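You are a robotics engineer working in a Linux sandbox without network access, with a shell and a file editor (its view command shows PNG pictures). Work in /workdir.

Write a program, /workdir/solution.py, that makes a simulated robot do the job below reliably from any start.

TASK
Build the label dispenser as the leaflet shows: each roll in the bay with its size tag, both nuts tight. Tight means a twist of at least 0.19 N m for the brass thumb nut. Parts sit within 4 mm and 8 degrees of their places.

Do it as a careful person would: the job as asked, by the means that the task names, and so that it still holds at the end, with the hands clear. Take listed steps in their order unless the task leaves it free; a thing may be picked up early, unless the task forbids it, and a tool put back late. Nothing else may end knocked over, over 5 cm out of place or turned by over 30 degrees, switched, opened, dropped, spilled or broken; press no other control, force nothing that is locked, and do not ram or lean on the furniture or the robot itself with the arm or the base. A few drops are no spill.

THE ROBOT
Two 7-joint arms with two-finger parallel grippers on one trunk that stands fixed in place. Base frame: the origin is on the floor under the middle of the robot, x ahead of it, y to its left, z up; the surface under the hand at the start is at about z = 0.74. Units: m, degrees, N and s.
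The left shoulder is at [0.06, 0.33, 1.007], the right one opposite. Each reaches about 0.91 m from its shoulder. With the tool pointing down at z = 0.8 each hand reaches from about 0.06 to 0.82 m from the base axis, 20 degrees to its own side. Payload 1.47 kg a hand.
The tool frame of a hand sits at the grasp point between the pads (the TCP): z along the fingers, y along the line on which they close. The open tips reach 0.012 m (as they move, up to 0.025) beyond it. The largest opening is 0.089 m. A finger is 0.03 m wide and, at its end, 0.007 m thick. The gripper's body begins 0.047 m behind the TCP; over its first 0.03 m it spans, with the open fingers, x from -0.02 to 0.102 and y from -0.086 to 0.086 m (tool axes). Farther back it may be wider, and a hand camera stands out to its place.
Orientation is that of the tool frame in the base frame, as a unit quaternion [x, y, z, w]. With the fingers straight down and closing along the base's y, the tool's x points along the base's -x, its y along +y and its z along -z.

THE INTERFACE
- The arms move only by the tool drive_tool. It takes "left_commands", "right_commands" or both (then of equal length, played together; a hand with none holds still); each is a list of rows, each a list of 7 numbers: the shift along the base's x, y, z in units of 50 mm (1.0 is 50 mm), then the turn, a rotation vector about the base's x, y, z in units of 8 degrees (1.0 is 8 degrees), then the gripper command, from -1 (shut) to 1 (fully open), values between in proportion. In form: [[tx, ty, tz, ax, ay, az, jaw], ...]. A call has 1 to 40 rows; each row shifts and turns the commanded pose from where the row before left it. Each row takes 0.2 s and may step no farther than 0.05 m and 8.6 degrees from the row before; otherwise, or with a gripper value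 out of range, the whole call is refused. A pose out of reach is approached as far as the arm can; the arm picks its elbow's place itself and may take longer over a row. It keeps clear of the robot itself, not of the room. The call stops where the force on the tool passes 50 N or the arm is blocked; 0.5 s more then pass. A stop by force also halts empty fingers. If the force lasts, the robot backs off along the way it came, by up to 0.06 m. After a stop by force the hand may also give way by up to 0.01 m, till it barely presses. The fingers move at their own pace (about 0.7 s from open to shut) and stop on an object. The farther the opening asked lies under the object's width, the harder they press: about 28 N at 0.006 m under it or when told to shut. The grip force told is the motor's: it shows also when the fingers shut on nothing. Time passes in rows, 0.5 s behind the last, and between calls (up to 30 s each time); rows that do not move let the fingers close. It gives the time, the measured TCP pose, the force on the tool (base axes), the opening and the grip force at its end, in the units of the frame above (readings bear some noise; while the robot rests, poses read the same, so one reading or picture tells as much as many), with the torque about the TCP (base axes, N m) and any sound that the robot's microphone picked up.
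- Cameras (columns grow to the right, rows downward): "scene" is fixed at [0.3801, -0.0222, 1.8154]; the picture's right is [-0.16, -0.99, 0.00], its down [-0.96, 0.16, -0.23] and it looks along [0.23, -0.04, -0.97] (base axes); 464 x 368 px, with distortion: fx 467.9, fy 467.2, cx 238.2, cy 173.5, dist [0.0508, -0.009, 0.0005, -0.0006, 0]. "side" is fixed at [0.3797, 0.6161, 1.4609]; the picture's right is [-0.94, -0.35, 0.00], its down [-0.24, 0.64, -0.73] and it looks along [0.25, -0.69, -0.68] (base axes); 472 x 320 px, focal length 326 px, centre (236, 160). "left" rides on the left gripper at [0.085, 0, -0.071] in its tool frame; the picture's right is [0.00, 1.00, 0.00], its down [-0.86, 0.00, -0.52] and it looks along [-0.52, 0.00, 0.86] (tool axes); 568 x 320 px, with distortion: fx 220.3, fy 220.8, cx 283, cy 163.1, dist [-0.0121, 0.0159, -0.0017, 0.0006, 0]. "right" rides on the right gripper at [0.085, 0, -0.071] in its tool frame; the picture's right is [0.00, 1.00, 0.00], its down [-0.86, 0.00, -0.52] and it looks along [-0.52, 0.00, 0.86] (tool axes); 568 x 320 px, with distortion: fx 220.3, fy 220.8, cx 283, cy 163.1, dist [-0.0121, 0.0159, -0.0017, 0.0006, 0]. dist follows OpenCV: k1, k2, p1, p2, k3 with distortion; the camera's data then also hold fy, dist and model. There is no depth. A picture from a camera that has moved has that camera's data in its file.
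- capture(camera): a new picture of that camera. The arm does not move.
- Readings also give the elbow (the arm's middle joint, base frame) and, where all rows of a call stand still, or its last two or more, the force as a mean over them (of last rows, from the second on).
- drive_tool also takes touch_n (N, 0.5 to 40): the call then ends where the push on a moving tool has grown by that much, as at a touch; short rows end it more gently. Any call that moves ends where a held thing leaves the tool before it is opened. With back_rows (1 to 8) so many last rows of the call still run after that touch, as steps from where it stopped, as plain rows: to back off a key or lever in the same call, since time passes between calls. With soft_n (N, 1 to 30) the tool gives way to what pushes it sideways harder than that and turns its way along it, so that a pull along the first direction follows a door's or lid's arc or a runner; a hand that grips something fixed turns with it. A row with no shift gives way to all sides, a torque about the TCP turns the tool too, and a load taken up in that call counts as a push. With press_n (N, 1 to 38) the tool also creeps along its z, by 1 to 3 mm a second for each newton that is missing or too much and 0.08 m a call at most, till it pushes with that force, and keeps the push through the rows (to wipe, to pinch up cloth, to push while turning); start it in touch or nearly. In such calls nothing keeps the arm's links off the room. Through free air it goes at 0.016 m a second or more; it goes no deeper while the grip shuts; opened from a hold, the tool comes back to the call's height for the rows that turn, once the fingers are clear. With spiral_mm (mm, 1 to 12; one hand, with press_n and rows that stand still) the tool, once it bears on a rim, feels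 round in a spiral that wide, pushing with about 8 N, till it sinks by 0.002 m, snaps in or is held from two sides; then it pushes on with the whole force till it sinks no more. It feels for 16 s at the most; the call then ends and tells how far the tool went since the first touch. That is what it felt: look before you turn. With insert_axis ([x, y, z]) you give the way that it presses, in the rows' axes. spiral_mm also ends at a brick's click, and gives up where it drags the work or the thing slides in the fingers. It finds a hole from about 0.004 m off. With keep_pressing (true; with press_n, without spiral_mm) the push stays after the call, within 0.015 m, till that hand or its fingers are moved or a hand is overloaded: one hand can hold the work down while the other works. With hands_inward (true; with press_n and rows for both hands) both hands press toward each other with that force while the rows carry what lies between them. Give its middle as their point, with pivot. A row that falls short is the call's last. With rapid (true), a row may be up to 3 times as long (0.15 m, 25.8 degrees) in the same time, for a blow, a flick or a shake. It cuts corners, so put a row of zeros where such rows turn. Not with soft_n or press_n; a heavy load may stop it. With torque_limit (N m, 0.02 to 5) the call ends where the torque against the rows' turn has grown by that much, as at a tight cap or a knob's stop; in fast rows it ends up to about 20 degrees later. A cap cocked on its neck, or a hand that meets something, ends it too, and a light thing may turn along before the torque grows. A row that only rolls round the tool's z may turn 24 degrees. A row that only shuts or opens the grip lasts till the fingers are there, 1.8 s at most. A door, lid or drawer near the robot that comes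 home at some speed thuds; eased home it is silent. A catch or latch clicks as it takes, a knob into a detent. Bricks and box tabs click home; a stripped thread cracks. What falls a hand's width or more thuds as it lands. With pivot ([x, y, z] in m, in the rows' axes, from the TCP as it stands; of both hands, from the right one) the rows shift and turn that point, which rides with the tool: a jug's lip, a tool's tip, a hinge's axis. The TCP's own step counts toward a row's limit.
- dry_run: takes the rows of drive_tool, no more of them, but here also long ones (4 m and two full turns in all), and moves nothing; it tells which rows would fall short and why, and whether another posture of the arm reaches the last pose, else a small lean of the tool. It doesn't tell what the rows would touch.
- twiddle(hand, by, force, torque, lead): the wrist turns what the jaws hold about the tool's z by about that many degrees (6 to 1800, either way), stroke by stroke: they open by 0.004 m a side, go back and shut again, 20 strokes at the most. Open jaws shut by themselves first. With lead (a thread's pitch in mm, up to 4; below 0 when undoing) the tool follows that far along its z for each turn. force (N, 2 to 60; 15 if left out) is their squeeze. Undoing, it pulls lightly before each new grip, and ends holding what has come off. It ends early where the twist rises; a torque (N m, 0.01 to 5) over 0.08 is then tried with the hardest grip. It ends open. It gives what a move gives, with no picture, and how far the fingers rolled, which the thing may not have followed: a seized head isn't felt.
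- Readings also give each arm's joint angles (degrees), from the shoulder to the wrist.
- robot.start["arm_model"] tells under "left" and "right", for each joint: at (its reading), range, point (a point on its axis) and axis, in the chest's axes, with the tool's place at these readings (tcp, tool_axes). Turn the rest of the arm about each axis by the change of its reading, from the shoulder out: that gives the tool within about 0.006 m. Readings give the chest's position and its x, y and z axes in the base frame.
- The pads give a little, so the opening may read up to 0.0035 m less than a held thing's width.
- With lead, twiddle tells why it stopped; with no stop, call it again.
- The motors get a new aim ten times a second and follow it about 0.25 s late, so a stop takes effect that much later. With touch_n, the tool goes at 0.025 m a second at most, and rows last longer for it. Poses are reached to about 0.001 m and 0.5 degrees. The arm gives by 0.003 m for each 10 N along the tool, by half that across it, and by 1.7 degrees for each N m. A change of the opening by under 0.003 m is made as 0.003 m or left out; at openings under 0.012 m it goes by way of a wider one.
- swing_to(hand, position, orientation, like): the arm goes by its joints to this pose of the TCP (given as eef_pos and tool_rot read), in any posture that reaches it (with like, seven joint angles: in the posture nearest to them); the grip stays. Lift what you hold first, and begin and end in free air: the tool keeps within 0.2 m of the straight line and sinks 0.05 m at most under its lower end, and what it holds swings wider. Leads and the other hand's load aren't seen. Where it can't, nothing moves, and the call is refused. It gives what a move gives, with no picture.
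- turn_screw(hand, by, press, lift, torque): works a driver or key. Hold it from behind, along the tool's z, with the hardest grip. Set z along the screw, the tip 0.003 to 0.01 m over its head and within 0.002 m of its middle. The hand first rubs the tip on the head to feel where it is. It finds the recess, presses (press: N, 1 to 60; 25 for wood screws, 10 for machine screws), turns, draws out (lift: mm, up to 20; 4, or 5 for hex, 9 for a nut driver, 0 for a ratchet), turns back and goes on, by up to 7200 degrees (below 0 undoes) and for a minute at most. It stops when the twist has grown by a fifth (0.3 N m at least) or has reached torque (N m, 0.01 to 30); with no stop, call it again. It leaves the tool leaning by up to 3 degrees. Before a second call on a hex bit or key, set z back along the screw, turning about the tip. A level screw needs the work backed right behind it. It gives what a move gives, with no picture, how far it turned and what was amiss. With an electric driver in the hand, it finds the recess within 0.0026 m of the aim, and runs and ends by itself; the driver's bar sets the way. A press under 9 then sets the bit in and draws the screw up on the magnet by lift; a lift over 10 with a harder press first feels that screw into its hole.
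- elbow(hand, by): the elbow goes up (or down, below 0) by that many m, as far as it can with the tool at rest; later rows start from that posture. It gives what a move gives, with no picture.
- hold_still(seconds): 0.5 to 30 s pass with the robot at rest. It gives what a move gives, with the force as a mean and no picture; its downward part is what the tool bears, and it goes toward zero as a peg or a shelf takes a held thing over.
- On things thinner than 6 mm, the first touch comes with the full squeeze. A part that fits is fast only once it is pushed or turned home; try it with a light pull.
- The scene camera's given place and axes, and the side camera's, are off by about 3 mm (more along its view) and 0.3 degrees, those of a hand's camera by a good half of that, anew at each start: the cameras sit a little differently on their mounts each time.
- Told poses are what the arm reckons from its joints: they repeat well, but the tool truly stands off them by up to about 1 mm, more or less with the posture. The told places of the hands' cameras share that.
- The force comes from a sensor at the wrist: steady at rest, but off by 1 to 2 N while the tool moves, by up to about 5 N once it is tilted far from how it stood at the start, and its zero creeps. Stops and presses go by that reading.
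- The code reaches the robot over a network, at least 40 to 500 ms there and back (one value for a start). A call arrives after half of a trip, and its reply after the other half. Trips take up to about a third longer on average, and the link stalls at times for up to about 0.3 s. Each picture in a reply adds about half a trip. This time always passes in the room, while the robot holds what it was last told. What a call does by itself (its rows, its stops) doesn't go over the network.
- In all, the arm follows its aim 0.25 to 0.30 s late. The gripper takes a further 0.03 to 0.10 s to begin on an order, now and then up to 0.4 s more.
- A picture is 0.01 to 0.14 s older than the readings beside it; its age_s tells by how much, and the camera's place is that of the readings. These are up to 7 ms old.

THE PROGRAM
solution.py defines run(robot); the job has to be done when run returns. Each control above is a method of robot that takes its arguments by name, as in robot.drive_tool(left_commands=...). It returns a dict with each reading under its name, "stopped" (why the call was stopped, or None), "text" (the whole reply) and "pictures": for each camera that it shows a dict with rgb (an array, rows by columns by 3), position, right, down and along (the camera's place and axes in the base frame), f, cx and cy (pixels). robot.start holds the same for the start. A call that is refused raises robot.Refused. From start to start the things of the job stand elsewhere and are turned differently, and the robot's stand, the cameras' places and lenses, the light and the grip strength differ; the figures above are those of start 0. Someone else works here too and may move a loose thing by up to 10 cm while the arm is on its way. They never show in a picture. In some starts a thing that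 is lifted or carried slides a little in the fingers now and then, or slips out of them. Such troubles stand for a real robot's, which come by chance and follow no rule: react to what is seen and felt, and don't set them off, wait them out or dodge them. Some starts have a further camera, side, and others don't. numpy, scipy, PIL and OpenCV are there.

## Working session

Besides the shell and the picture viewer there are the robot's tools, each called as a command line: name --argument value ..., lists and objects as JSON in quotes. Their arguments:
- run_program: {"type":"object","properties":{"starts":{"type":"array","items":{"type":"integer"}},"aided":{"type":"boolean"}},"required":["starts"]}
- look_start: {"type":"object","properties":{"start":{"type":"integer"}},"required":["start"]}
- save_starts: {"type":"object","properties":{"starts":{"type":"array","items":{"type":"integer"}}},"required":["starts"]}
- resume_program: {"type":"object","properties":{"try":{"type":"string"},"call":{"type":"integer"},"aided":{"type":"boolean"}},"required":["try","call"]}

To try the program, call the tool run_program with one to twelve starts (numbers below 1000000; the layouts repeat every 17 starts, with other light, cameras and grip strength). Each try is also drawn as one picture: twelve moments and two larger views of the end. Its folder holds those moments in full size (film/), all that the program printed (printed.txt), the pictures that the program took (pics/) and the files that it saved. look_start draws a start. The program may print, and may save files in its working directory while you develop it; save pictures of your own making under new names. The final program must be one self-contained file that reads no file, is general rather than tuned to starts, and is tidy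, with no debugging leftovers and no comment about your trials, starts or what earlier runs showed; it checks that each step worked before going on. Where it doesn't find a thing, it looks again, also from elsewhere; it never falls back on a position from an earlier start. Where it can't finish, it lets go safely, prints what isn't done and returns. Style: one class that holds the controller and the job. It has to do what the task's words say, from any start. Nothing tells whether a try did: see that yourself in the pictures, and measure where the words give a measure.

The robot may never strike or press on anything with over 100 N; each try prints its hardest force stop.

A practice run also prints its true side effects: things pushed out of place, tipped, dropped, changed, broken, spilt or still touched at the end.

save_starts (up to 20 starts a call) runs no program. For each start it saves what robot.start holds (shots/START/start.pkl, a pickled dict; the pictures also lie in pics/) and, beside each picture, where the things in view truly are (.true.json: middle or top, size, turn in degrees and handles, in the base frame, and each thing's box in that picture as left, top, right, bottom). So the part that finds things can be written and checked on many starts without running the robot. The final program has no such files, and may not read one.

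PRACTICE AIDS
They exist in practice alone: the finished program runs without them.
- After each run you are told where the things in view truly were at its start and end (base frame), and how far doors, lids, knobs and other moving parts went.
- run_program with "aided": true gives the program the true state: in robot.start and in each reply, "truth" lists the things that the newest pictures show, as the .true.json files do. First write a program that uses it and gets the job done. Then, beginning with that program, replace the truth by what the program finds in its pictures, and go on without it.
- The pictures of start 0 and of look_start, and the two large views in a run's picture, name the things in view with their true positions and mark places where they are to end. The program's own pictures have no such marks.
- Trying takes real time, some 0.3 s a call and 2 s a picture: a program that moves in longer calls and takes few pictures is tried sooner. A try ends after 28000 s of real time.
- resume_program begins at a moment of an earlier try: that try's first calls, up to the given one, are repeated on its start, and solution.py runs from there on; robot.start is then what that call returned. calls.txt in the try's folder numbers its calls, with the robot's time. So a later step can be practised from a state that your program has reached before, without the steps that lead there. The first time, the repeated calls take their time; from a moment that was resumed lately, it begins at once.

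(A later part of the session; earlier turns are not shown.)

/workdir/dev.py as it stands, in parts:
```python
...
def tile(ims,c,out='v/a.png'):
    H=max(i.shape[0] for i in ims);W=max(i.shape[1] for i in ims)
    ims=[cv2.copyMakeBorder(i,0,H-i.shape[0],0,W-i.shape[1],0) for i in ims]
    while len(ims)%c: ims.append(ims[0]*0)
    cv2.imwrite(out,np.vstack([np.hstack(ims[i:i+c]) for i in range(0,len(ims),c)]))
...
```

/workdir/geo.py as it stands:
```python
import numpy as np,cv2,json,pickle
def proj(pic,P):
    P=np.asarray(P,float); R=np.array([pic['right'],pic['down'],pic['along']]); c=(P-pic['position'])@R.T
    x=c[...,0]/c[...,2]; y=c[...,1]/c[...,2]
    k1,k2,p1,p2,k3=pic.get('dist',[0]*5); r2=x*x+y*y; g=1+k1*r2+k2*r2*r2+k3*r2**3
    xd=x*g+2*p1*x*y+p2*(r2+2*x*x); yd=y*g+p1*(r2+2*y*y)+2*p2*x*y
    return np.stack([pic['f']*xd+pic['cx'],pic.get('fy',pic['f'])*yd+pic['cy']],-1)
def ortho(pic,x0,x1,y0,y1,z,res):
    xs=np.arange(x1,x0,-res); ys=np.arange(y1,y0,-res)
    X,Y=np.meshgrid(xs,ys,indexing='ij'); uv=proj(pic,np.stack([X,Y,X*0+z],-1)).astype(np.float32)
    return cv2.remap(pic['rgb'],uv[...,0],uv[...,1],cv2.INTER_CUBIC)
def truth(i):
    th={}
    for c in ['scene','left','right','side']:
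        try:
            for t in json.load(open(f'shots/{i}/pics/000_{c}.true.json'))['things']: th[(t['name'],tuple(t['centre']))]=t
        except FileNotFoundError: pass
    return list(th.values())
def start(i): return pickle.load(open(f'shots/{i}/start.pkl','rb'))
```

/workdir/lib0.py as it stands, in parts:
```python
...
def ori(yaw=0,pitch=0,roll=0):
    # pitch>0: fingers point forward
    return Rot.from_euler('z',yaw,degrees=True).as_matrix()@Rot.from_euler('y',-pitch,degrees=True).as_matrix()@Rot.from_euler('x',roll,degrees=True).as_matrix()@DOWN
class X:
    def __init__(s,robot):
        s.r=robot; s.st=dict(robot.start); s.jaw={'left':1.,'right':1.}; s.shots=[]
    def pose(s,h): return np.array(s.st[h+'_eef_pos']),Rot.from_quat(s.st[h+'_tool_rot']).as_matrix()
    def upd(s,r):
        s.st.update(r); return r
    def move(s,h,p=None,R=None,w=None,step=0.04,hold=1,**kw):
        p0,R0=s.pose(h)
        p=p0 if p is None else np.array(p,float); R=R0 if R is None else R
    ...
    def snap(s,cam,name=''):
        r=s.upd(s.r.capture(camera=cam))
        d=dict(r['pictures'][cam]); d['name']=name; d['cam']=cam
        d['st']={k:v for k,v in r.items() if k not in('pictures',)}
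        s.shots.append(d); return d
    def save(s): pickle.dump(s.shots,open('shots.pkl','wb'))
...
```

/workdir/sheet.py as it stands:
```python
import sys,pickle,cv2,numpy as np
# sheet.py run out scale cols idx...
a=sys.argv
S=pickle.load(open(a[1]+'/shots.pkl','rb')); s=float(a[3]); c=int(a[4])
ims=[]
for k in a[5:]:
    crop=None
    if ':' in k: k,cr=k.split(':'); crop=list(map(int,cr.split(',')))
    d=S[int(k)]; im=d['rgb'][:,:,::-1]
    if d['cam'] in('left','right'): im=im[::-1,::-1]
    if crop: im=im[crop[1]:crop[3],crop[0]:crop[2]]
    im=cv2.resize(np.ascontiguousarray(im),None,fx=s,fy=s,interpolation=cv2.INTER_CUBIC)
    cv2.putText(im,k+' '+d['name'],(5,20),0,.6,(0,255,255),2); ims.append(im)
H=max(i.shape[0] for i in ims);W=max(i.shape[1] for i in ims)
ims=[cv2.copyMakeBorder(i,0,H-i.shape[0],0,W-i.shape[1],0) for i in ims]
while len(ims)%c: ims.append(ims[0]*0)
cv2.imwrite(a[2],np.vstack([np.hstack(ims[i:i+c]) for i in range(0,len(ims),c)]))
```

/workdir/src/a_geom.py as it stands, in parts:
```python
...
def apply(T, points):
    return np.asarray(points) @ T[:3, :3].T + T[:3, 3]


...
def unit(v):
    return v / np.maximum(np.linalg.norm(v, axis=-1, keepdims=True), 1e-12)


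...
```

resume_program --try "008_start5" --call 195 --aided true

```text
start 5: the program ran to its end; ended at 653 s after 149 calls; force stops 1, the hardest at 64 N; side effects: none; picture: runs/009_start5/film.png
truly, at the start (base frame, m): dispenser base middle [0.5, 0.0, 0.762], turned -90.0 degrees; notched cheek middle [0.385, -0.2, 0.775], turned -90.0 degrees; notched cheek middle [0.385, -0.245, 0.775], turned -90.0 degrees; roll divider middle [0.535, -0.2, 0.775], turned -90.0 degrees; roll divider middle [0.535, -0.245, 0.775], turned -90.0 degrees; roll divider middle [0.535, -0.29, 0.775], turned -90.0 degrees; bed roller middle [0.46, -0.345, 0.764], turned 0.0 degrees; bed roller middle [0.46, -0.395, 0.764], turned 0.0 degrees; small size roll middle [0.47, 0.35, 0.78], turned -90.0 degrees; small size tag middle [0.385, 0.263, 0.764], turned -90.0 degrees; medium size roll middle [0.575, 0.24, 0.786], turned -90.0 degrees; medium size tag middle [0.385, 0.391, 0.764], turned -90.0 degrees; large size roll middle [0.47, 0.24, 0.784], turned -90.0 degrees; large size tag middle [0.385, 0.199, 0.764], turned -90.0 degrees; extra large size roll middle [0.575, 0.35, 0.782], turned -90.0 degrees; extra large size tag middle [0.385, 0.327, 0.764], turned -90.0 degrees
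truly, at the end (base frame, m): dispenser base middle [0.5, 0.0, 0.762], turned -90.0 degrees; notched cheek middle [0.533, 0.135, 0.775], turned -90.0 degrees; notched cheek middle [0.533, -0.135, 0.775], turned -90.0 degrees; roll divider middle [0.534, 0.067, 0.775], turned -90.0 degrees; roll divider middle [0.533, 0.0, 0.775], turned -90.0 degrees; roll divider middle [0.534, -0.066, 0.775], turned -90.0 degrees; bed roller middle [0.558, -0.001, 0.77], turned -90.0 degrees; bed roller middle [0.508, 0.001, 0.77], turned -90.0 degrees; small size roll middle [0.533, 0.1, 0.801], turned -90.0 degrees; small size tag middle [0.414, 0.1, 0.764], turned -90.0 degrees; medium size roll middle [0.533, 0.034, 0.808], turned -90.0 degrees; medium size tag middle [0.414, 0.033, 0.764], turned -90.0 degrees; large size roll middle [0.533, -0.033, 0.806], turned -90.0 degrees; large size tag middle [0.414, -0.033, 0.764], turned -90.0 degrees; extra large size roll middle [0.533, -0.108, 0.815], turned -89.0 degrees; extra large size tag middle [0.414, -0.1, 0.764], turned -90.0 degrees
7.9
   >> [] [-57.4 140.1  60.3] 96.6 [0.7, -0.9, 0.9] [0.0, 0.03, -0.02] 0.0248 28.1
   >> [] [-57.2 140.3  60.1] 57.2 [0.2, -0.6, 1.0] [0.09, 0.07, 0.39] 0.0252 28.4
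   >> [] [-57.2 140.3  60.1] 56.9 [0.1, -0.8, 1.0] [0.23, 0.17, 0.21] 0.0252 28.0
   >> [] [-56.9 140.2  59.9] 17.2 [0.1, -0.6, 0.7] [0.17, 0.04, 0.27] 0.0252 28.3
   >> [] [-56.9 140.2  59.9] 16.9 [0.4, -1.3, 0.7] [0.22, 0.03, 0.12] 0.0255 27.8
   >> [] [-115.6  263.1   49. ] 89.7 [0.4, -0.3, 0.8] [0.05, 0.0, 0.01] 0.0028 25.1
   >> ['stopped in row 6 (left hand): the force on the tool changed '] [-85.9 100.4  49.2] 89.8 [-0.7, 0.1, 1.6] [0.02, 0.06, 0.01] 0.0028 25.0
   >> [] [-114.7  391.5   49. ] 90.2 [-1.7, -0.3, 1.1] [0.06, 0.05, -0.02] 0.0028 25.0
   >> ['stopped in row 5 (left hand): the force on the tool changed '] [-85.9  33.1  55.5] 90.3 [-0.4, 0.0, 0.8] [0.04, 0.05, 0.0] 0.0028 25.4
   >> [] [-115.2  198.8   48.5] 90.4 [0.2, -0.3, 1.2] [0.06, 0.05, 0.0] 0.0028 24.9
   >> ['stopped in row 7 (left hand): the force on the tool changed '] [-85.9 -33.6  48.3] 89.9 [-0.2, 0.1, 1.7] [0.02, 0.02, 0.0] 0.0028 24.8
   >> [] [-114.5  326.6   49.1] 90.4 [-0.3, -0.6, 1.7] [0.11, 0.05, -0.01] 0.0028 25.7
   >> ['stopped in row 7 (left hand): the force on the tool changed '] [ -86.  -101.1   49. ] 89.8 [-0.6, -0.6, 1.7] [0.06, 0.0, 0.0] 0.0028 24.7
   >> [] [-30.1 349.8  48.3] 90.1 [0.0, -0.3, 0.9] [0.07, -0.01, 0.0] 0.0637 27.7
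   >> [] [-29.9 349.9 170. ] 90.1 [0.1, -0.3, -0.5] [0.05, 0.02, 0.0] 0.0637 27.3
   >> ['stopped in row 12 (left hand): the force on the tool changed'] [33.2 99.9 69.6] 90.0 [-0.3, -0.3, 1.6] [0.13, -0.04, 0.01] 0.0637 27.7
70.0
   >> [] [ 75.2 240.6  53.4] 89.9 [-0.3, -0.2, 0.9] [0.05, 0.03, -0.01] 0.0756 28.0
   >> [] [ 74.4 239.4 169.9] 89.9 [0.2, -0.2, -1.0] [0.04, 0.03, 0.0] 0.0756 27.8
   >> [] [33.1 33.7 75.7] 89.8 [-0.3, -0.5, 4.2] [0.17, 0.02, -0.01] 0.0756 27.5
77.24283374069717
   >> [] [-29.5 239.8  52.5] 90.3 [-0.3, -0.5, 1.0] [0.11, -0.01, 0.0] 0.0721 28.0
   >> [] [-30.2 239.7 169.6] 90.3 [0.1, -0.4, -0.7] [0.08, 0.02, 0.0] 0.0721 27.7
   >> ['stopped in row 12 (left hand): the force on the tool changed'] [ 32.9 -33.9  74.5] 89.7 [0.0, 0.0, 1.3] [0.06, 0.01, -0.04] 0.0717 27.6
74.87817782917155
   >> [] [ 75.1 350.9  49.6] 90.2 [0.0, -0.8, 0.7] [0.13, 0.01, 0.0] 0.0675 27.4
   >> [] [ 74.8 349.6 169.9] 90.2 [0.1, -0.5, -0.6] [0.09, 0.02, 0.0] 0.0675 28.0
   >> [] [ 37.3 -78.9 148.9] 90.6 [-0.2, -0.6, -0.9] [0.1, -0.02, 0.0] 0.0675 27.6
72.46737587922817
```

```bash
cd /workdir && head -22 runs/009_start5/printed.txt | cut -c1-200; tail -14 runs/009_start5/log.txt | cut -c1-230; python sheet.py runs/009_start5 v/a.png 1.2 3 0 1 3 5 7 9 10 11 12
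```

```text
   >> [] [-57.4 139.8  60.2] 125.5 [0.6, 0.3, 1.0] [-0.03, 0.1, 0.05] 0.0255 27.6
   >> ['stopped in row 2 (left hand): the torque grew by the amount '] [-57.4 139.9  60.2] 125.2 [0.3, 0.3, 1.3] [-0.02, 0.03, -0.08] 0.0255 27.8
   >> [] [-57.4 139.9  60.2] 125.3 [0.0, 0.3, 1.3] [-0.03, 0.04, -0.06] 0.0255 27.8
   >> ['stopped in row 3 (left hand): the torque grew by the amount '] [-57.4 139.9  60.2] 124.8 [0.0, -0.1, 0.9] [0.03, 0.03, -0.1] 0.0255 27.9
   >> [] [-57.4 139.9  60.2] 125.1 [0.2, -0.4, 0.7] [0.08, 0.04, -0.04] 0.0255 28.0
   >> ['stopped in row 29 (left hand): the torque grew by the amount'] [-57.4 139.9  60.2] 97.3 [-0.3, 0.5, 2.0] [-0.01, 0.02, -0.04] 0.0248 27.6
   >> [] [-57.4 139.9  60.2] 97.4 [0.4, -0.2, 0.8] [-0.05, 0.07, -0.02] 0.0248 27.9
   >> ['stopped in row 3 (left hand): the torque grew by the amount '] [-57.4 140.1  60.3] 96.5 [0.3, -0.4, 0.9] [0.06, 0.01, -0.09] 0.0248 27.9
   >> [] [-57.4 140.1  60.3] 96.6 [0.7, -0.9, 0.9] [0.0, 0.03, -0.02] 0.0248 28.1
   >> [] [-57.2 140.3  60.1] 57.2 [0.2, -0.6, 1.0] [0.09, 0.07, 0.39] 0.0252 28.4
   >> [] [-57.2 140.3  60.1] 56.9 [0.1, -0.8, 1.0] [0.23, 0.17, 0.21] 0.0252 28.0
   >> [] [-56.9 140.2  59.9] 17.2 [0.1, -0.6, 0.7] [0.17, 0.04, 0.27] 0.0252 28.3
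   >> [] [-56.9 140.2  59.9] 16.9 [0.4, -1.3, 0.7] [0.22, 0.03, 0.12] 0.0255 27.8
   >> [] [-115.6  263.1   49. ] 89.7 [0.4, -0.3, 0.8] [0.05, 0.0, 0.01] 0.0028 25.1
   >> ['stopped in row 6 (left hand): the force on the tool changed '] [-85.9 100.4  49.2] 89.8 [-0.7, 0.1, 1.6] [0.02, 0.06, 0.01] 0.0028 25.0
   >> [] [-114.7  391.5   49. ] 90.2 [-1.7, -0.3, 1.1] [0.06, 0.05, -0.02] 0.0028 25.0
   >> ['stopped in row 5 (left hand): the force on the tool changed '] [-85.9  33.1  55.5] 90.3 [-0.4, 0.0, 0.8] [0.04, 0.05, 0.0] 0.0028 25.4
   >> [] [-115.2  198.8   48.5] 90.4 [0.2, -0.3, 1.2] [0.06, 0.05, 0.0] 0.0028 24.9
   >> ['stopped in row 7 (left hand): the force on the tool changed '] [-85.9 -33.6  48.3] 89.9 [-0.2, 0.1, 1.7] [0.02, 0.02, 0.0] 0.0028 24.8
   >> [] [-114.5  326.6   49.1] 90.4 [-0.3, -0.6, 1.7] [0.11, 0.05, -0.01] 0.0028 25.7
   >> ['stopped in row 7 (left hand): the force on the tool changed '] [ -86.  -101.1   49. ] 89.8 [-0.6, -0.6, 1.7] [0.06, 0.0, 0.0] 0.0028 24.7
   >> [] [-30.1 349.8  48.3] 90.1 [0.0, -0.3, 0.9] [0.07, -0.01, 0.0] 0.0637 27.7
left t 632.1 err [ 0.7 -0.  -0.6] [-0.2  0.1  0.2] F [-0.1, -0.8, 0.3] T [0.14, -0.02, 0.0] w 0.0889 0.0 q [110.8, -61.1, -88.1, 107.6, -61.6, 83.1, -52.7] []
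left t 633.5 err [-0.8 -0.3  0.3] [ 0.2 -0.3  0.2] F [0.0, -0.5, 0.6] T [0.08, 0.0, 0.0] w 0.0889 0.0 q [112.8, -67.3, -99.4, 112.6, -72.3, 73.3, -48.8] []
left t 634.6 err [ 0.5 -0.6  0.6] [ 0.4  0.1 -0.3] F [0.1, -0.7, 0.6] T [0.11, 0.02, 0.0] w 0.0889 0.0 q [113.4, -67.4, -99.5, 111.9, -71.9, 73.8, -49.5] []
left t 635.6 err [ 0.6  0.7 -0.5] [-0.2  0.2  0.2] F [-0.2, -0.6, 0.6] T [0.11, -0.02, 0.01] w 0.0889 0.1 q [113.2, -67.6, -99.5, 111.7, -71.7, 73.6, -49.4] []
left t 637.3 err [-0.5  0.2  0.1] [ 0.  -0.3  0. ] F [0.0, -0.8, 0.7] T [0.13, 0.01, 0.0] w 0.0675 27.4 q [112.9, -67.6, -99.5, 112.1, -71.9, 73.3, -49.3] []
left t 639.6 err [-0.2 -0.4 -0.1] [ 0.1  0.1 -0. ] F [0.1, -0.5, -0.6] T [0.09, 0.02, 0.0] w 0.0675 28.0 q [110.5, -60.6, -86.9, 107.2, -60.8, 84.1, -52.8] []
left t 642.9 err [ 2.  25.5 -0.5] [-0.1  0.1  0.2] F [0.0, -0.2, -0.5] T [0.06, 0.01, 0.01] w 0.0675 27.9 q [175.5, -70.1, -90.6, 76.2, -70.4, 94.0, -17.5] []
left t 643.8 err [ 3.  24.7 54.2] [-0.2  0.1  0.2] F [0.0, -0.6, -0.6] T [0.11, 0.01, 0.0] w 0.0675 27.5 q [175.7, -71.8, -89.1, 75.9, -72.4, 95.1, -17.2] []
left t 644.6 err [ 2.8 24.  50.5] [-0.2  0.1  0.3] F [0.1, -0.2, -0.7] T [0.05, 0.02, 0.0] w 0.0675 27.8 q [175.7, -72.1, -89.4, 76.0, -72.5, 94.7, -17.1] []
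left t 645.5 err [ 3.1 23.5 47.7] [-0.8 -0.3  0.6] F [-0.1, -0.3, -0.7] T [0.06, -0.01, 0.0] w 0.0675 27.8 q [175.0, -72.3, -89.3, 77.3, -72.9, 93.6, -16.3] []
left t 647.0 err [ 4.3 21.6 80.4] [0. 0. 0.] F [-0.2, -0.6, -0.9] T [0.1, -0.02, 0.0] w 0.0675 27.6 q [175.2, -70.7, -93.1, 77.6, -70.6, 90.4, -16.7] []
left t 648.7 err [-0.1  0.   0. ] [0. 0. 0.] F [-0.2, -0.5, 0.4] T [0.09, -0.03, 0.0] w 0.0889 0.1 q [175.2, -70.7, -93.0, 77.6, -70.6, 90.4, -16.7] []
left t 649.5 err [  4.2  21.5 -19.9] [0. 0. 0.] F [-0.2, -0.7, 0.7] T [0.12, -0.02, 0.0] w 0.0889 0.0 q [175.2, -71.5, -91.9, 77.5, -71.6, 91.3, -16.5] []
left t 652.8 err [-0.1  0.2  0. ] [0.3 0.  0.2] F [0.0, -0.7, 0.5] T [0.12, 0.0, 0.0] w 0.0889 0.0 q [144.3, -76.2, -69.2, 119.4, -67.4, 100.9, -91.5] []
```

View /workdir/v/a.png

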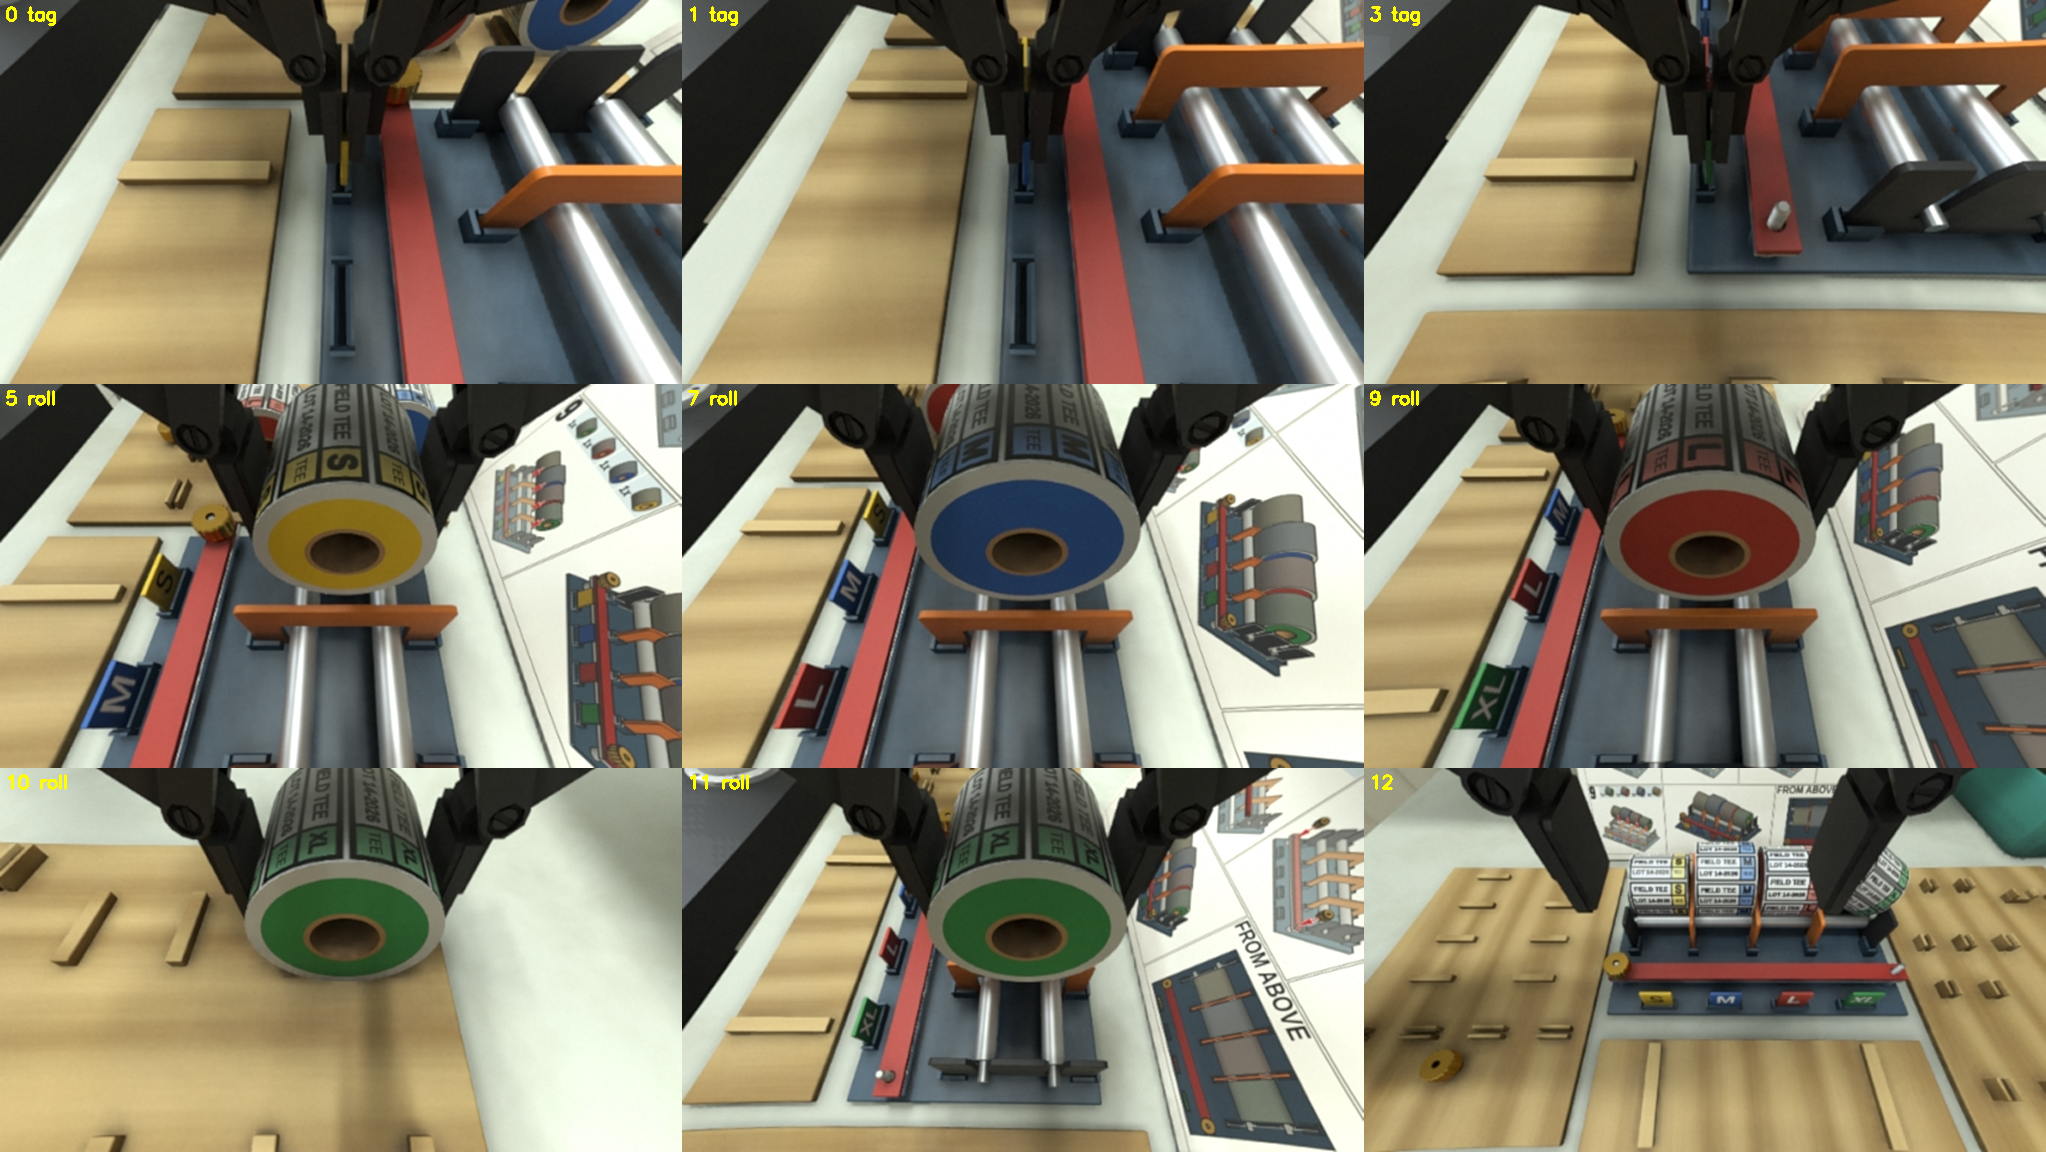

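```bash
cd /workdir
python -c "
import geo,pprint
d=geo.start(0); pprint.pprint(d['arm_model'],width=200,compact=True); print([k for k in d]); print(d['text'][-900:])
for i in (1,2,3,4): d=geo.start(i); print(d['chest position'],d['chest axes'],d['arm_model']['left']['joints'][0] if 'joints' in d['arm_model']['left'] else '')
"
```

```text
{'left': {'at': [44.17, -22.39, -9.37, 118.98, -3.6, 83.11, -144.06],
          'axis': [[0.0, 0.0, -1.0], [0.6968, 0.7173, 0.0], [0.2732, -0.2654, -0.9246], [0.5796, 0.8126, -0.062], [-0.804, 0.5826, 0.1192], [0.5868, 0.8098, 0.0004], [-0.0009, 0.0001, 1.0]],
          'point': [[0.06, 0.33, 0.0], [0.06, 0.33, 0.0], [-0.0201, 0.4078, 0.2709], [0.0203, 0.3805, 0.2906], [0.3059, 0.1795, 0.3266], [0.3059, 0.1795, 0.3266], [0.3676, 0.1349, 0.2297]],
          'range': [[-175.0, 175.0], [-116.0, 118.0], [-175.0, 175.0], [-3.0, 181.0], [-175.0, 175.0], [-95.0, 178.0], [-175.0, 175.0]],
          'slides': [False, False, False, False, False, False, False],
          'tcp': [0.3677, 0.1349, 0.0799],
          'tool_axes': [[-1.0, -0.0002, -0.0009], [-0.0002, 1.0, -0.0001], [0.0009, -0.0001, -1.0]]},
 'right': {'at': [64.21, -32.01, -37.4, 126.69, -19.03, 80.18, -145.33],
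           'axis': [[0.0, 0.0, 1.0], [-0.9004, 0.4351, 0.0], [-0.2306, -0.4773, 0.848], [-0.4912, 0.8094, 0.322], [0.8114, 0.5596, -0.169], [-0.5677, 0.8233, 0.0006], [0.001, 0.0014, -1.0]],
           'point': [[0.06, -0.33, 0.0], [0.06, -0.33, 0.0], [-0.0076, -0.4698, 0.2485], [0.0365, -0.4519, 0.2706], [0.339, -0.274, 0.2849], [0.339, -0.274, 0.2849], [0.4016, -0.2307, 0.188]],
           'range': [[-175.0, 175.0], [-116.0, 118.0], [-175.0, 175.0], [-3.0, 181.0], [-175.0, 175.0], [-95.0, 178.0], [-175.0, 175.0]],
           'slides': [False, False, False, False, False, False, False],
           'tcp': [0.4018, -0.2305, 0.0382],
           'tool_axes': [[-1.0, 0.0014, -0.001], [0.0014, 1.0, 0.0015], [0.001, 0.0014, -1.0]]}}
['stopped', 'text', 'time_s', 'left_eef_pos', 'left_tool_rot', 'left_wrist_force', 'left_torque', 'left_opening', 'left_grasp_force', 'left_joint angles', 'left_elbow', 'right_eef_pos', 'right_tool_rot', 'right_wrist_force', 'right_torque', 'right_opening', 'right_grasp_force', 'right_joint angles', 'right_elbow', 'chest position', 'chest axes', 'pictures', 'arm_model']
time_s: 0.0
left_eef_pos: [0.3677, 0.135, 1.0868]
left_tool_rot: [0.0, 1.0, 0.0, 0.001]
left_wrist_force: [0.0, 0.0, 0.0]
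left_torque: [-0.01, 0.0, 0.0]
left_opening: 0.0888
left_grasp_force: 0.1
left_joint angles: [44.2, -22.4, -9.4, 119.0, -3.6, 83.1, -144.1]
left_elbow: [0.0199, 0.3809, 1.298]
right_eef_pos: [0.4019, -0.2304, 1.0452]
right_tool_rot: [0.001, 1.0, 0.001, 0.001]
right_wrist_force: [0.1, 0.0, 0.0]
right_torque: [0.01, 0.01, 0.0]
right_opening: 0.0888
right_grasp_force: 0.1
right_joint angles: [64.2, -32.0, -37.4, 126.7, -19.0, 80.2, -145.3]
right_elbow: [0.0368, -0.4519, 1.278]
chest position: [-0.0001, 0.0, 1.0069]
chest axes: [[1.0, 0.0004, 0.0], [-0.0004, 1.0, 0.0], [0.0, 0.0, 1.0]]
[-0.0002, -0.0001, 1.007] [[1.0, 0.0, 0.0], [0.0, 1.0, 0.0], [0.0, 0.0, 1.0]] 
[0.0003, 0.0001, 1.0071] [[1.0, 0.0004, 0.0], [-0.0004, 1.0, 0.0], [0.0, 0.0, 1.0]] 
[-0.0, 0.0, 1.007] [[1.0, 0.0004, 0.0], [-0.0004, 1.0, 0.0], [0.0, 0.0, 1.0]] 
[-0.0001, -0.0001, 1.0072] [[1.0, 0.0004, 0.0], [-0.0004, 1.0, 0.0], [0.0, 0.0, 1.0]] 
```

```bash
cd /workdir && cat > src/b_arm.py <<'E'


# ---------------------------------------------------------------- arm kinematics

def make_arm(model, chest):
    """An arm's joint axes in the base frame, with the joint ranges that leave room for small moves."""
    limits = np.array(model['range']) + [8, -8]
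    limits[3, 0] = 42
    return Record(at=np.array(model['at']), points=apply(chest, model['point']), limits=limits,
                  axes=unit(np.array(model['axis']) @ chest[:3, :3].T),
                  tool=chest @ pose(model['tcp'], Rotation.from_matrix(np.array(model['tool_axes']).T).as_matrix()))


def forward(arm, joints):
    """Tool poses, joint points and joint axes for rows of joint angles."""
    T = np.tile(np.eye(4), (len(joints), 1, 1))
    points, axes = [], []
    for point, axis, change in zip(arm.points, arm.axes, (joints - arm.at).T * DEG):
        points.append(T[:, :3, :3] @ point + T[:, :3, 3])
        axes.append(T[:, :3, :3] @ axis)
        K = np.cross(np.eye(3), axis)
        step = np.tile(np.eye(4), (len(joints), 1, 1))
        step[:, :3, :3] += np.sin(change)[:, None, None] * K + (1 - np.cos(change))[:, None, None] * (K @ K)
        step[:, :3, 3] = point - step[:, :3, :3] @ point
        T = T @ step
    return T @ arm.tool, np.stack(points, 1), np.stack(axes, 1)


def postures(arm, targets):
    """Elbow-up joint angles for tool poses, and which of the poses they reach."""
    targets = np.reshape(targets, (-1, 4, 4))
    joints = np.tile([0., 0, 0, 115, 0, 65, 0], (len(targets), 1))
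    tool = forward(arm, joints[:1])[0][0]
    wrist = targets[:, :3, 3] - .2 * targets[:, :3, 2] - arm.points[0]
    ahead = tool[:3, 3] - arm.points[0]
    joints[:, 0] = (np.arctan2(wrist[:, 1], wrist[:, 0]) - np.arctan2(ahead[1], ahead[0])) / DEG * arm.axes[0, 2]
    free = [0, 1, 3, 4, 5, 6]
    for count in range(24):
        tools, points, axes = forward(arm, joints)
        rotation = Rotation.from_matrix(targets[:, :3, :3] @ np.swapaxes(tools[:, :3, :3], 1, 2)).as_rotvec()
        if count < 2:
            joints[:, 6] += (rotation * axes[:, 6]).sum(1) / DEG
            continue
        error = np.c_[targets[:, :3, 3] - tools[:, :3, 3], .2 * rotation]
        J = np.concatenate([np.cross(axes, tools[:, None, :3, 3] - points), .2 * axes], 2)[:, free]
        step = np.linalg.solve(J @ np.swapaxes(J, 1, 2) + 1e-4 * np.eye(6), J @ error[..., None])[..., 0]
        joints[:, free] += step / np.maximum(1, np.abs(step).max(1, keepdims=True) / .4) / DEG
        joints[:, 6] = (joints[:, 6] + 180) % 360 - 180
        joints[:, :6] = np.clip(joints[:, :6], *arm.limits[:6].T)
    return joints, (np.linalg.norm(error, axis=1) < .5 * MM) & (np.abs(joints[:, 6]) < arm.limits[6, 1])
E
cat > t10.py <<'E'
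from dev import *
import geo,time
from lib0 import ori
d=geo.start(0); chest=pose(d['chest position'],np.array(d['chest axes']).T)
for h in('left','right'):
    arm=make_arm(d['arm_model'][h],chest)
    T=pose(d[h+'_eef_pos'],Rotation.from_quat(d[h+'_tool_rot']).as_matrix())
    print(postures(arm,T),d[h+'_joint angles'])
    s=1 if h=='left' else -1
    xs=np.arange(.2,.9,.05); ys=np.arange(-.35,.6,.05)
    for yaw,pitch,roll in((0,0,0),(90*s,0,0),(90*s,-25,0)):
        Ts=np.array([pose([x,s*y,.8],ori(yaw,pitch,roll)) for x in xs[::-1] for y in ys[::-1]])
        t=time.time(); q,ok=postures(arm,Ts); print(h,yaw,pitch,len(Ts),time.time()-t)
        if s>0: print('\n'.join('%.2f '%x+''.join('#' if o else '.' for o in r) for x,r in zip(xs[::-1],ok.reshape(len(xs),-1))))
print(forward(make_arm(d['arm_model']['left'],chest),np.array([[175.2, -70.7, -93.0, 77.6, -70.6, 90.4, -16.7]]))[0])
E
OMP_NUM_THREADS=1 python t10.py | pr -3 -t -w 150 -l 100
```

```text
(array([[  32.41,  -22.04,    0.  ,  119.03,   -0 0.80 ...................			    0.65 ###############....
left 0 0 266 0.0481569766998291			  0.75 .########..........			    0.60 ################...
0.85 ...................			  0.70 ###########........			    0.55 #################..
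0.80 ...................			  0.65 #############......			    0.50 ##################.
0.75 .#......#..........			  0.60 ##############.....			    0.45 ###################
0.70 ##......###........			  0.55 ###############....			    0.40 ###################
0.65 ##......#####......			  0.50 ################...			    0.35 ###################
0.60 ##.....#######.....			  0.45 #################..			    0.30 ###################
0.55 ###....########....			  0.40 #################..			    0.25 ####.....##########
0.50 ###....#########...			  0.35 ##################.			    0.20 ###.......#########
0.45 ###....##########..			  0.30 ####..############.			    (array([[  16.17,  -24.1 ,	  0.  ,	 127.51,    0
0.40 ###...###########..			  0.25 ##......###########			    right 0 0 266 0.048552513122558594
0.35 ####..############.			  0.20 #........##########			    right -90 0 266 0.04736518859863281
0.30 ####..############.			  left 90 -25 266 0.04921889305114746		    right -90 -25 266 0.04642939567565918
0.25 ##......###########			  0.85 ...................			    [[[ 0.01 -1.    0.01  0.54]
0.20 #........##########			  0.80 ...................			      [-1.   -0.01 -0.01 -0.08]
left 90 0 266 0.04916119575500488		  0.75 ...########........			      [ 0.01 -0.01 -1.	  0.89]
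0.85 ...................			  0.70 .############......			      [ 0.    0.    0.	  1.  ]]]
```

```bash
cd /workdir && cat src/a_geom.py src/b_arm.py lib0.py > solution.py && sed -i 's/^class X:/class XX:/' solution.py && cat >> solution.py <<'E'
def run(robot):
    import builtins
    x=XX(robot); B=np.array([.5,0,.74])
    global print
    log=open('log.txt','w'); out=builtins.print; print=lambda *a:out(*a,file=log,flush=True)
    d=robot.start; chest=pose(d['chest position'],np.array(d['chest axes']).T)
    arms={h:make_arm(d['arm_model'][h],chest) for h in('left','right')}
    P=lambda a,b,c:B+np.array([a,b,c])*1e-3
    def swing(h,p,R):
        q,ok=postures(arms[h],pose(p,R)); t=x.st['time_s']
        try: r=x.upd(robot.swing_to(hand=h,position=list(map(float,p)),orientation=list(map(float,Rot.from_matrix(R).as_quat())),like=list(map(float,q[0]))))
        except robot.Refused as e: out('refused',e); return x.move(h,p,R)
        print('swing',h,ok,round(r['time_s']-t,1),np.round((x.pose(h)[0]-p)*1000,1),np.round(np.array(r[h+'_joint angles'])-q[0]),r['stopped'],r[h+'_opening'])
        if r['stopped']: out('swing stop',r['stopped'])
        return r
    def go(h,p,R=None,**k):
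        r=x.move(h,p,R,**k)
        if not r['stopped'] and np.linalg.norm(x.pose(h)[0]-p)>.0004 and not k.get('touch_n'): r=x.move(h,p,R)
        return r
    def tr(h,name,want,tag,tol=1.5):
        x.snap(h,name+tag); T=[t for t in x.st['truth'] if name in t['name']] if not isinstance(x.st['truth'],dict) else []
        if not T: print('unseen',name,tag); return
        t=min(T,key=lambda t:np.linalg.norm(t['centre']-want)); e=(t['centre']-want)*1000
        if np.linalg.norm(e)>tol or t['tilt']>1: out(len(x.shots)-1,name,tag,np.round(e,1),t['yaw'],t['tilt'],'w',x.st[h+'_opening'])
        return np.linalg.norm(e)
    swing('left',[.35,.5,1.0],ori(90))
    def job(h,name,src,dst,up,y0,y1,w,w1):
        hi=np.array([0,0,.1]); u=np.array([0,0,up*1e-3]); src,dst=P(*src),P(*dst)
        swing(h,src+u+hi,ori(y0)); x.move(h,w=w); e=tr(h,name,src,'hover')
        if e and e>8: return
        r=go(h,src+u,ori(y0)); e=tr(h,name,src,'at')
        if r['stopped']: out(r['stopped'])
        if e and e>8: x.move(h,src+u+hi); return
        x.move(h,w=0,hold=3); off=src-x.pose(h)[0]; r=x.move(h,src+u+hi,step=.02); tr(h,name,x.pose(h)[0]+off,'lift')
        if r['stopped']: out(name,'lift',r['stopped'])
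        r=swing(h,dst+u+hi,ori(y1)); tr(h,name,x.pose(h)[0]+off,'carry')
        if x.st[h+'_opening']>.001:
            r=go(h,dst+u+[0,0,.03],ori(y1)); tr(h,name,x.pose(h)[0]+off,'over')
            if r['stopped']: out(name,'over',r['stopped'])
            x.move(h,dst+u-[0,0,.002],step=.004,touch_n=5)
        else: out(name,'LOST'); x.snap('scene'); [out(t['name'],t['centre'],t['yaw'],t['tilt']) for t in x.st['truth'] if name in t['name']]
        x.move(h,w=w1,hold=2); x.move(h,dst+u+hi)
    h='right'
    job(h,'cheek',(-115,-200,35),(33,134,35),25,-180,-180,.025,.025); job(h,'cheek',(-115,-245,35),(33,-134,35),25,-180,-180,.025,.025)
    for y,xx in((-345,57),(-395,9)): job(h,'roller',(-40,y,24),(xx,0,30),14,-180,-90,.035,.028)
    for a,b in((-200,67),(-245,0),(-290,-67)): job(h,'divider',(35,a,35),(33,b,35),31,-180,-180,.025,.025)
    swing(h,[.35,-.5,1.],ori(-90)); h='left'
    for n,ys,yd in(('small size tag',263,100.5),('medium size tag',391,33.5)): job(h,n,(-115,ys,24),(-85,yd,24),25,90,90,.02,.014)
    for n,xs,ys,r,yd in(('small size roll',-30,350,32,100.5),('medium size roll',75,240,38,33.5),('large size roll',-30,240,36,-33.5),('extra large size roll',75,350,34,-100.5)):
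        job(h,n,(xs,ys,8+r),(33,yd,30+((r+8)**2-24**2)**.5),8,90,90,.089,.089)
    x.save()
E
```

```text
(no output)
```

run_program --starts '[22,27]' --aided true

```text
start 22: the program ran to its end; ended at 277 s after 206 calls; force stops 0; side effects: none; picture: runs/010_start22/film.png
truly, at the start (base frame, m): dispenser base middle [0.5, 0.0, 0.762], turned -90.0 degrees; notched cheek middle [0.385, -0.2, 0.775], turned -90.0 degrees; notched cheek middle [0.385, -0.245, 0.775], turned -90.0 degrees; roll divider middle [0.535, -0.2, 0.775], turned -90.0 degrees; roll divider middle [0.535, -0.245, 0.775], turned -90.0 degrees; roll divider middle [0.535, -0.29, 0.775], turned -90.0 degrees; bed roller middle [0.46, -0.345, 0.764], turned 0.0 degrees; bed roller middle [0.46, -0.395, 0.764], turned 0.0 degrees; small size roll middle [0.47, 0.35, 0.78], turned -90.0 degrees; small size tag middle [0.385, 0.263, 0.764], turned -90.0 degrees; medium size roll middle [0.575, 0.24, 0.786], turned -90.0 degrees; medium size tag middle [0.385, 0.391, 0.764], turned -90.0 degrees; large size roll middle [0.47, 0.24, 0.784], turned -90.0 degrees; large size tag middle [0.385, 0.199, 0.764], turned -90.0 degrees; extra large size roll middle [0.575, 0.35, 0.782], turned -90.0 degrees; extra large size tag middle [0.385, 0.327, 0.764], turned -90.0 degrees
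truly, at the end (base frame, m): dispenser base middle [0.5, 0.0, 0.762], turned -90.0 degrees; notched cheek middle [0.533, 0.134, 0.775], turned -90.0 degrees; notched cheek middle [0.533, -0.134, 0.775], turned -90.0 degrees; roll divider middle [0.533, 0.067, 0.775], turned -90.0 degrees; roll divider middle [0.533, 0.0, 0.775], turned -90.0 degrees; roll divider middle [0.532, -0.067, 0.775], turned -90.0 degrees; bed roller middle [0.558, -0.001, 0.77], turned 90.0 degrees; bed roller middle [0.509, 0.0, 0.77], turned 90.0 degrees; small size roll middle [0.533, 0.1, 0.801], turned -90.0 degrees; small size tag middle [0.414, 0.101, 0.764], turned -90.0 degrees; medium size roll middle [0.533, 0.034, 0.808], turned -90.0 degrees; medium size tag middle [0.414, 0.034, 0.764], turned -90.0 degrees; large size roll middle [0.471, 0.27, 0.784], turned -91.0 degrees; large size tag middle [0.385, 0.199, 0.764], turned -90.0 degrees; extra large size roll middle [0.533, -0.101, 0.804], turned -90.0 degrees; extra large size tag middle [0.385, 0.327, 0.764], turned -90.0 degrees
3 cheek carry [-1.4  0.5 -0.5] -90.0 0 w 0.0041
28 divider carry [-1.5  0.6  0. ] -90.0 0 w 0.0041
29 divider over [-1.5  0.2  0.2] -90.0 0 w 0.0041
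43 medium size tag carry [ 1.3  0.9 -0.5] -90.0 0 w 0.0029
55 large size roll hover [ 1. 30.  0.] -91.0 2 w 0.0887

start 27: the program ran to its end; ended at 298 s after 221 calls; force stops 0; side effects: none; picture: runs/010_start27/film.png
truly, at the start (base frame, m): dispenser base middle [0.5, 0.0, 0.762], turned -90.0 degrees; notched cheek middle [0.385, -0.2, 0.775], turned -90.0 degrees; notched cheek middle [0.385, -0.245, 0.775], turned -90.0 degrees; roll divider middle [0.535, -0.2, 0.775], turned -90.0 degrees; roll divider middle [0.535, -0.245, 0.775], turned -90.0 degrees; roll divider middle [0.535, -0.29, 0.775], turned -90.0 degrees; bed roller middle [0.46, -0.345, 0.764], turned 0.0 degrees; bed roller middle [0.46, -0.395, 0.764], turned 0.0 degrees; small size roll middle [0.47, 0.35, 0.78], turned -90.0 degrees; small size tag middle [0.385, 0.263, 0.764], turned -90.0 degrees; medium size roll middle [0.575, 0.24, 0.786], turned -90.0 degrees; medium size tag middle [0.385, 0.391, 0.764], turned -90.0 degrees; large size roll middle [0.47, 0.24, 0.784], turned -90.0 degrees; large size tag middle [0.385, 0.199, 0.764], turned -90.0 degrees; extra large size roll middle [0.575, 0.35, 0.782], turned -90.0 degrees; extra large size tag middle [0.385, 0.327, 0.764], turned -90.0 degrees
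truly, at the end (base frame, m): dispenser base middle [0.5, 0.0, 0.762], turned -90.0 degrees; notched cheek middle [0.533, 0.134, 0.775], turned -90.0 degrees; notched cheek middle [0.533, -0.134, 0.775], turned -90.0 degrees; roll divider middle [0.534, 0.067, 0.775], turned -90.0 degrees; roll divider middle [0.533, 0.0, 0.775], turned -90.0 degrees; roll divider middle [0.533, -0.067, 0.775], turned -90.0 degrees; bed roller middle [0.557, 0.0, 0.77], turned 90.0 degrees; bed roller middle [0.508, -0.001, 0.77], turned 90.0 degrees; small size roll middle [0.533, 0.101, 0.801], turned -90.0 degrees; small size tag middle [0.414, 0.101, 0.764], turned -90.0 degrees; medium size roll middle [0.533, 0.033, 0.808], turned -90.0 degrees; medium size tag middle [0.414, 0.033, 0.764], turned -90.0 degrees; large size roll middle [0.533, -0.034, 0.806], turned -90.0 degrees; large size tag middle [0.385, 0.199, 0.764], turned -90.0 degrees; extra large size roll middle [0.533, -0.1, 0.803], turned -90.0 degrees; extra large size tag middle [0.385, 0.327, 0.764], turned -90.0 degrees
13 roller carry [ 0.9 -1.3  0. ] 90.0 0 w 0.0155
18 roller carry [ 1.3 -0.5  0.8] 90.0 1 w 0.0155
```

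```bash
cd /workdir && grep swing runs/010_start22/log.txt | cut -c1-120 | head -26
```

```text
swing left [ True] 3.1 [-0.4  0.  -0.4] [-2. -0.  2.  0.  1. -0. -1.] None 0.0887
swing right [ True] 4.1 [-0.6 -0.1 -0.5] [-1.  0.  1. -0.  1.  0. -1.] None 0.0887
swing right [ True] 2.7 [-0.5  0.2 -0.3] [-0.  0.  1. -0. -1.  0.  0.] None 0.0041
swing right [ True] 2.5 [ 0.   0.1 -0.1] [ 0. -0. -0.  0. -0. -0.  0.] None 0.0249
swing right [ True] 1.8 [ 0.2 -0.1 -0.2] [-0.  0.  0. -0. -0.  0.  0.] None 0.0041
swing right [ True] 1.6 [-0.6 -0.8  0.1] [ 1. -0. -1.  0. -0.  0.  0.] None 0.0249
swing right [ True] 2.2 [ 0.1  1.  -1.1] [-1.  0.  1.  0. -1. -0.  1.] None 0.0157
swing right [ True] 1.9 [-0.5 -1.1 -0.2] [ 7. -0. -7. -0. -1.  0.  0.] None 0.0275
swing right [ True] 2.9 [ 1.  -1.8 -0.2] [-2.  0.  2.  0. -1.  0.  0.] None 0.0157
swing right [ True] 2.4 [ 0.4 -0.3  0.7] [ 2. -0. -2. -0.  0.  0. -0.] None 0.0275
swing right [ True] 2.5 [ 0.7 -2.1  0.3] [-1. -0.  1.  0. -0. -0.  0.] None 0.0041
swing right [ True] 2.4 [ 0.3  1.1 -0.5] [ 1.  0. -1. -0. -0. -0.  0.] None 0.0249
swing right [ True] 2.4 [ 0.3 -1.7  0.2] [-1. -0.  0.  0. -0. -0. -0.] None 0.0041
swing right [ True] 2.2 [0.5 1.  0. ] [ 1.  0. -1. -0. -0.  0.  0.] None 0.0249
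swing right [ True] 2.4 [-0.1 -1.3  0. ] [-1. -0.  1.  0. -0.  0.  0.] None 0.0041
swing right [ True] 3.8 [-0.2 -0.2  0. ] [ 2. -0. -2.  0. -1.  0.  1.] None 0.0249
swing left [ True] 1.8 [-0.4 -0.5  0.2] [ 1. -0. -0.  0. -0.  0.  0.] None 0.0887
swing left [ True] 2.4 [-0.4  1.2 -0.6] [-1.  0.  1.  0.  0.  0. -0.] None 0.0029
swing left [ True] 1.9 [-0.1  0.6  0.1] [-0.  0.  0. -0. -0.  0.  0.] None 0.0139
swing left [ True] 2.9 [0.4 0.6 0. ] [-9. -0.  9.  0. -1. -0.  0.] None 0.0029
swing left [ True] 2.5 [ 0.8 -1.1  0.5] [-1.  0.  1. -0. -0.  0.  0.] None 0.0139
swing left [ True] 1.7 [-0.8 -1.3 -0.6] [ 0. -0.  0.  0. -0. -0.  0.] None 0.0635
swing left [ True] 2.0 [-0.4 -1.1 -0.2] [ 3.  0. -4.  0.  1.  0. -1.] None 0.0887
swing left [ True] 2.3 [-0.1  0.7  0.4] [-1. -0.  1.  0. -0. -0.  0.] None 0.0757
swing left [ True] 1.7 [0.  0.2 0.1] [ 5. -0. -5. -0. -1.  0.  1.] None 0.0887
swing left [ True] 2.4 [-0.5 -1.4  0.4] [-0. -0.  0.  0. -0.  0.  1.] None 0.0887
```

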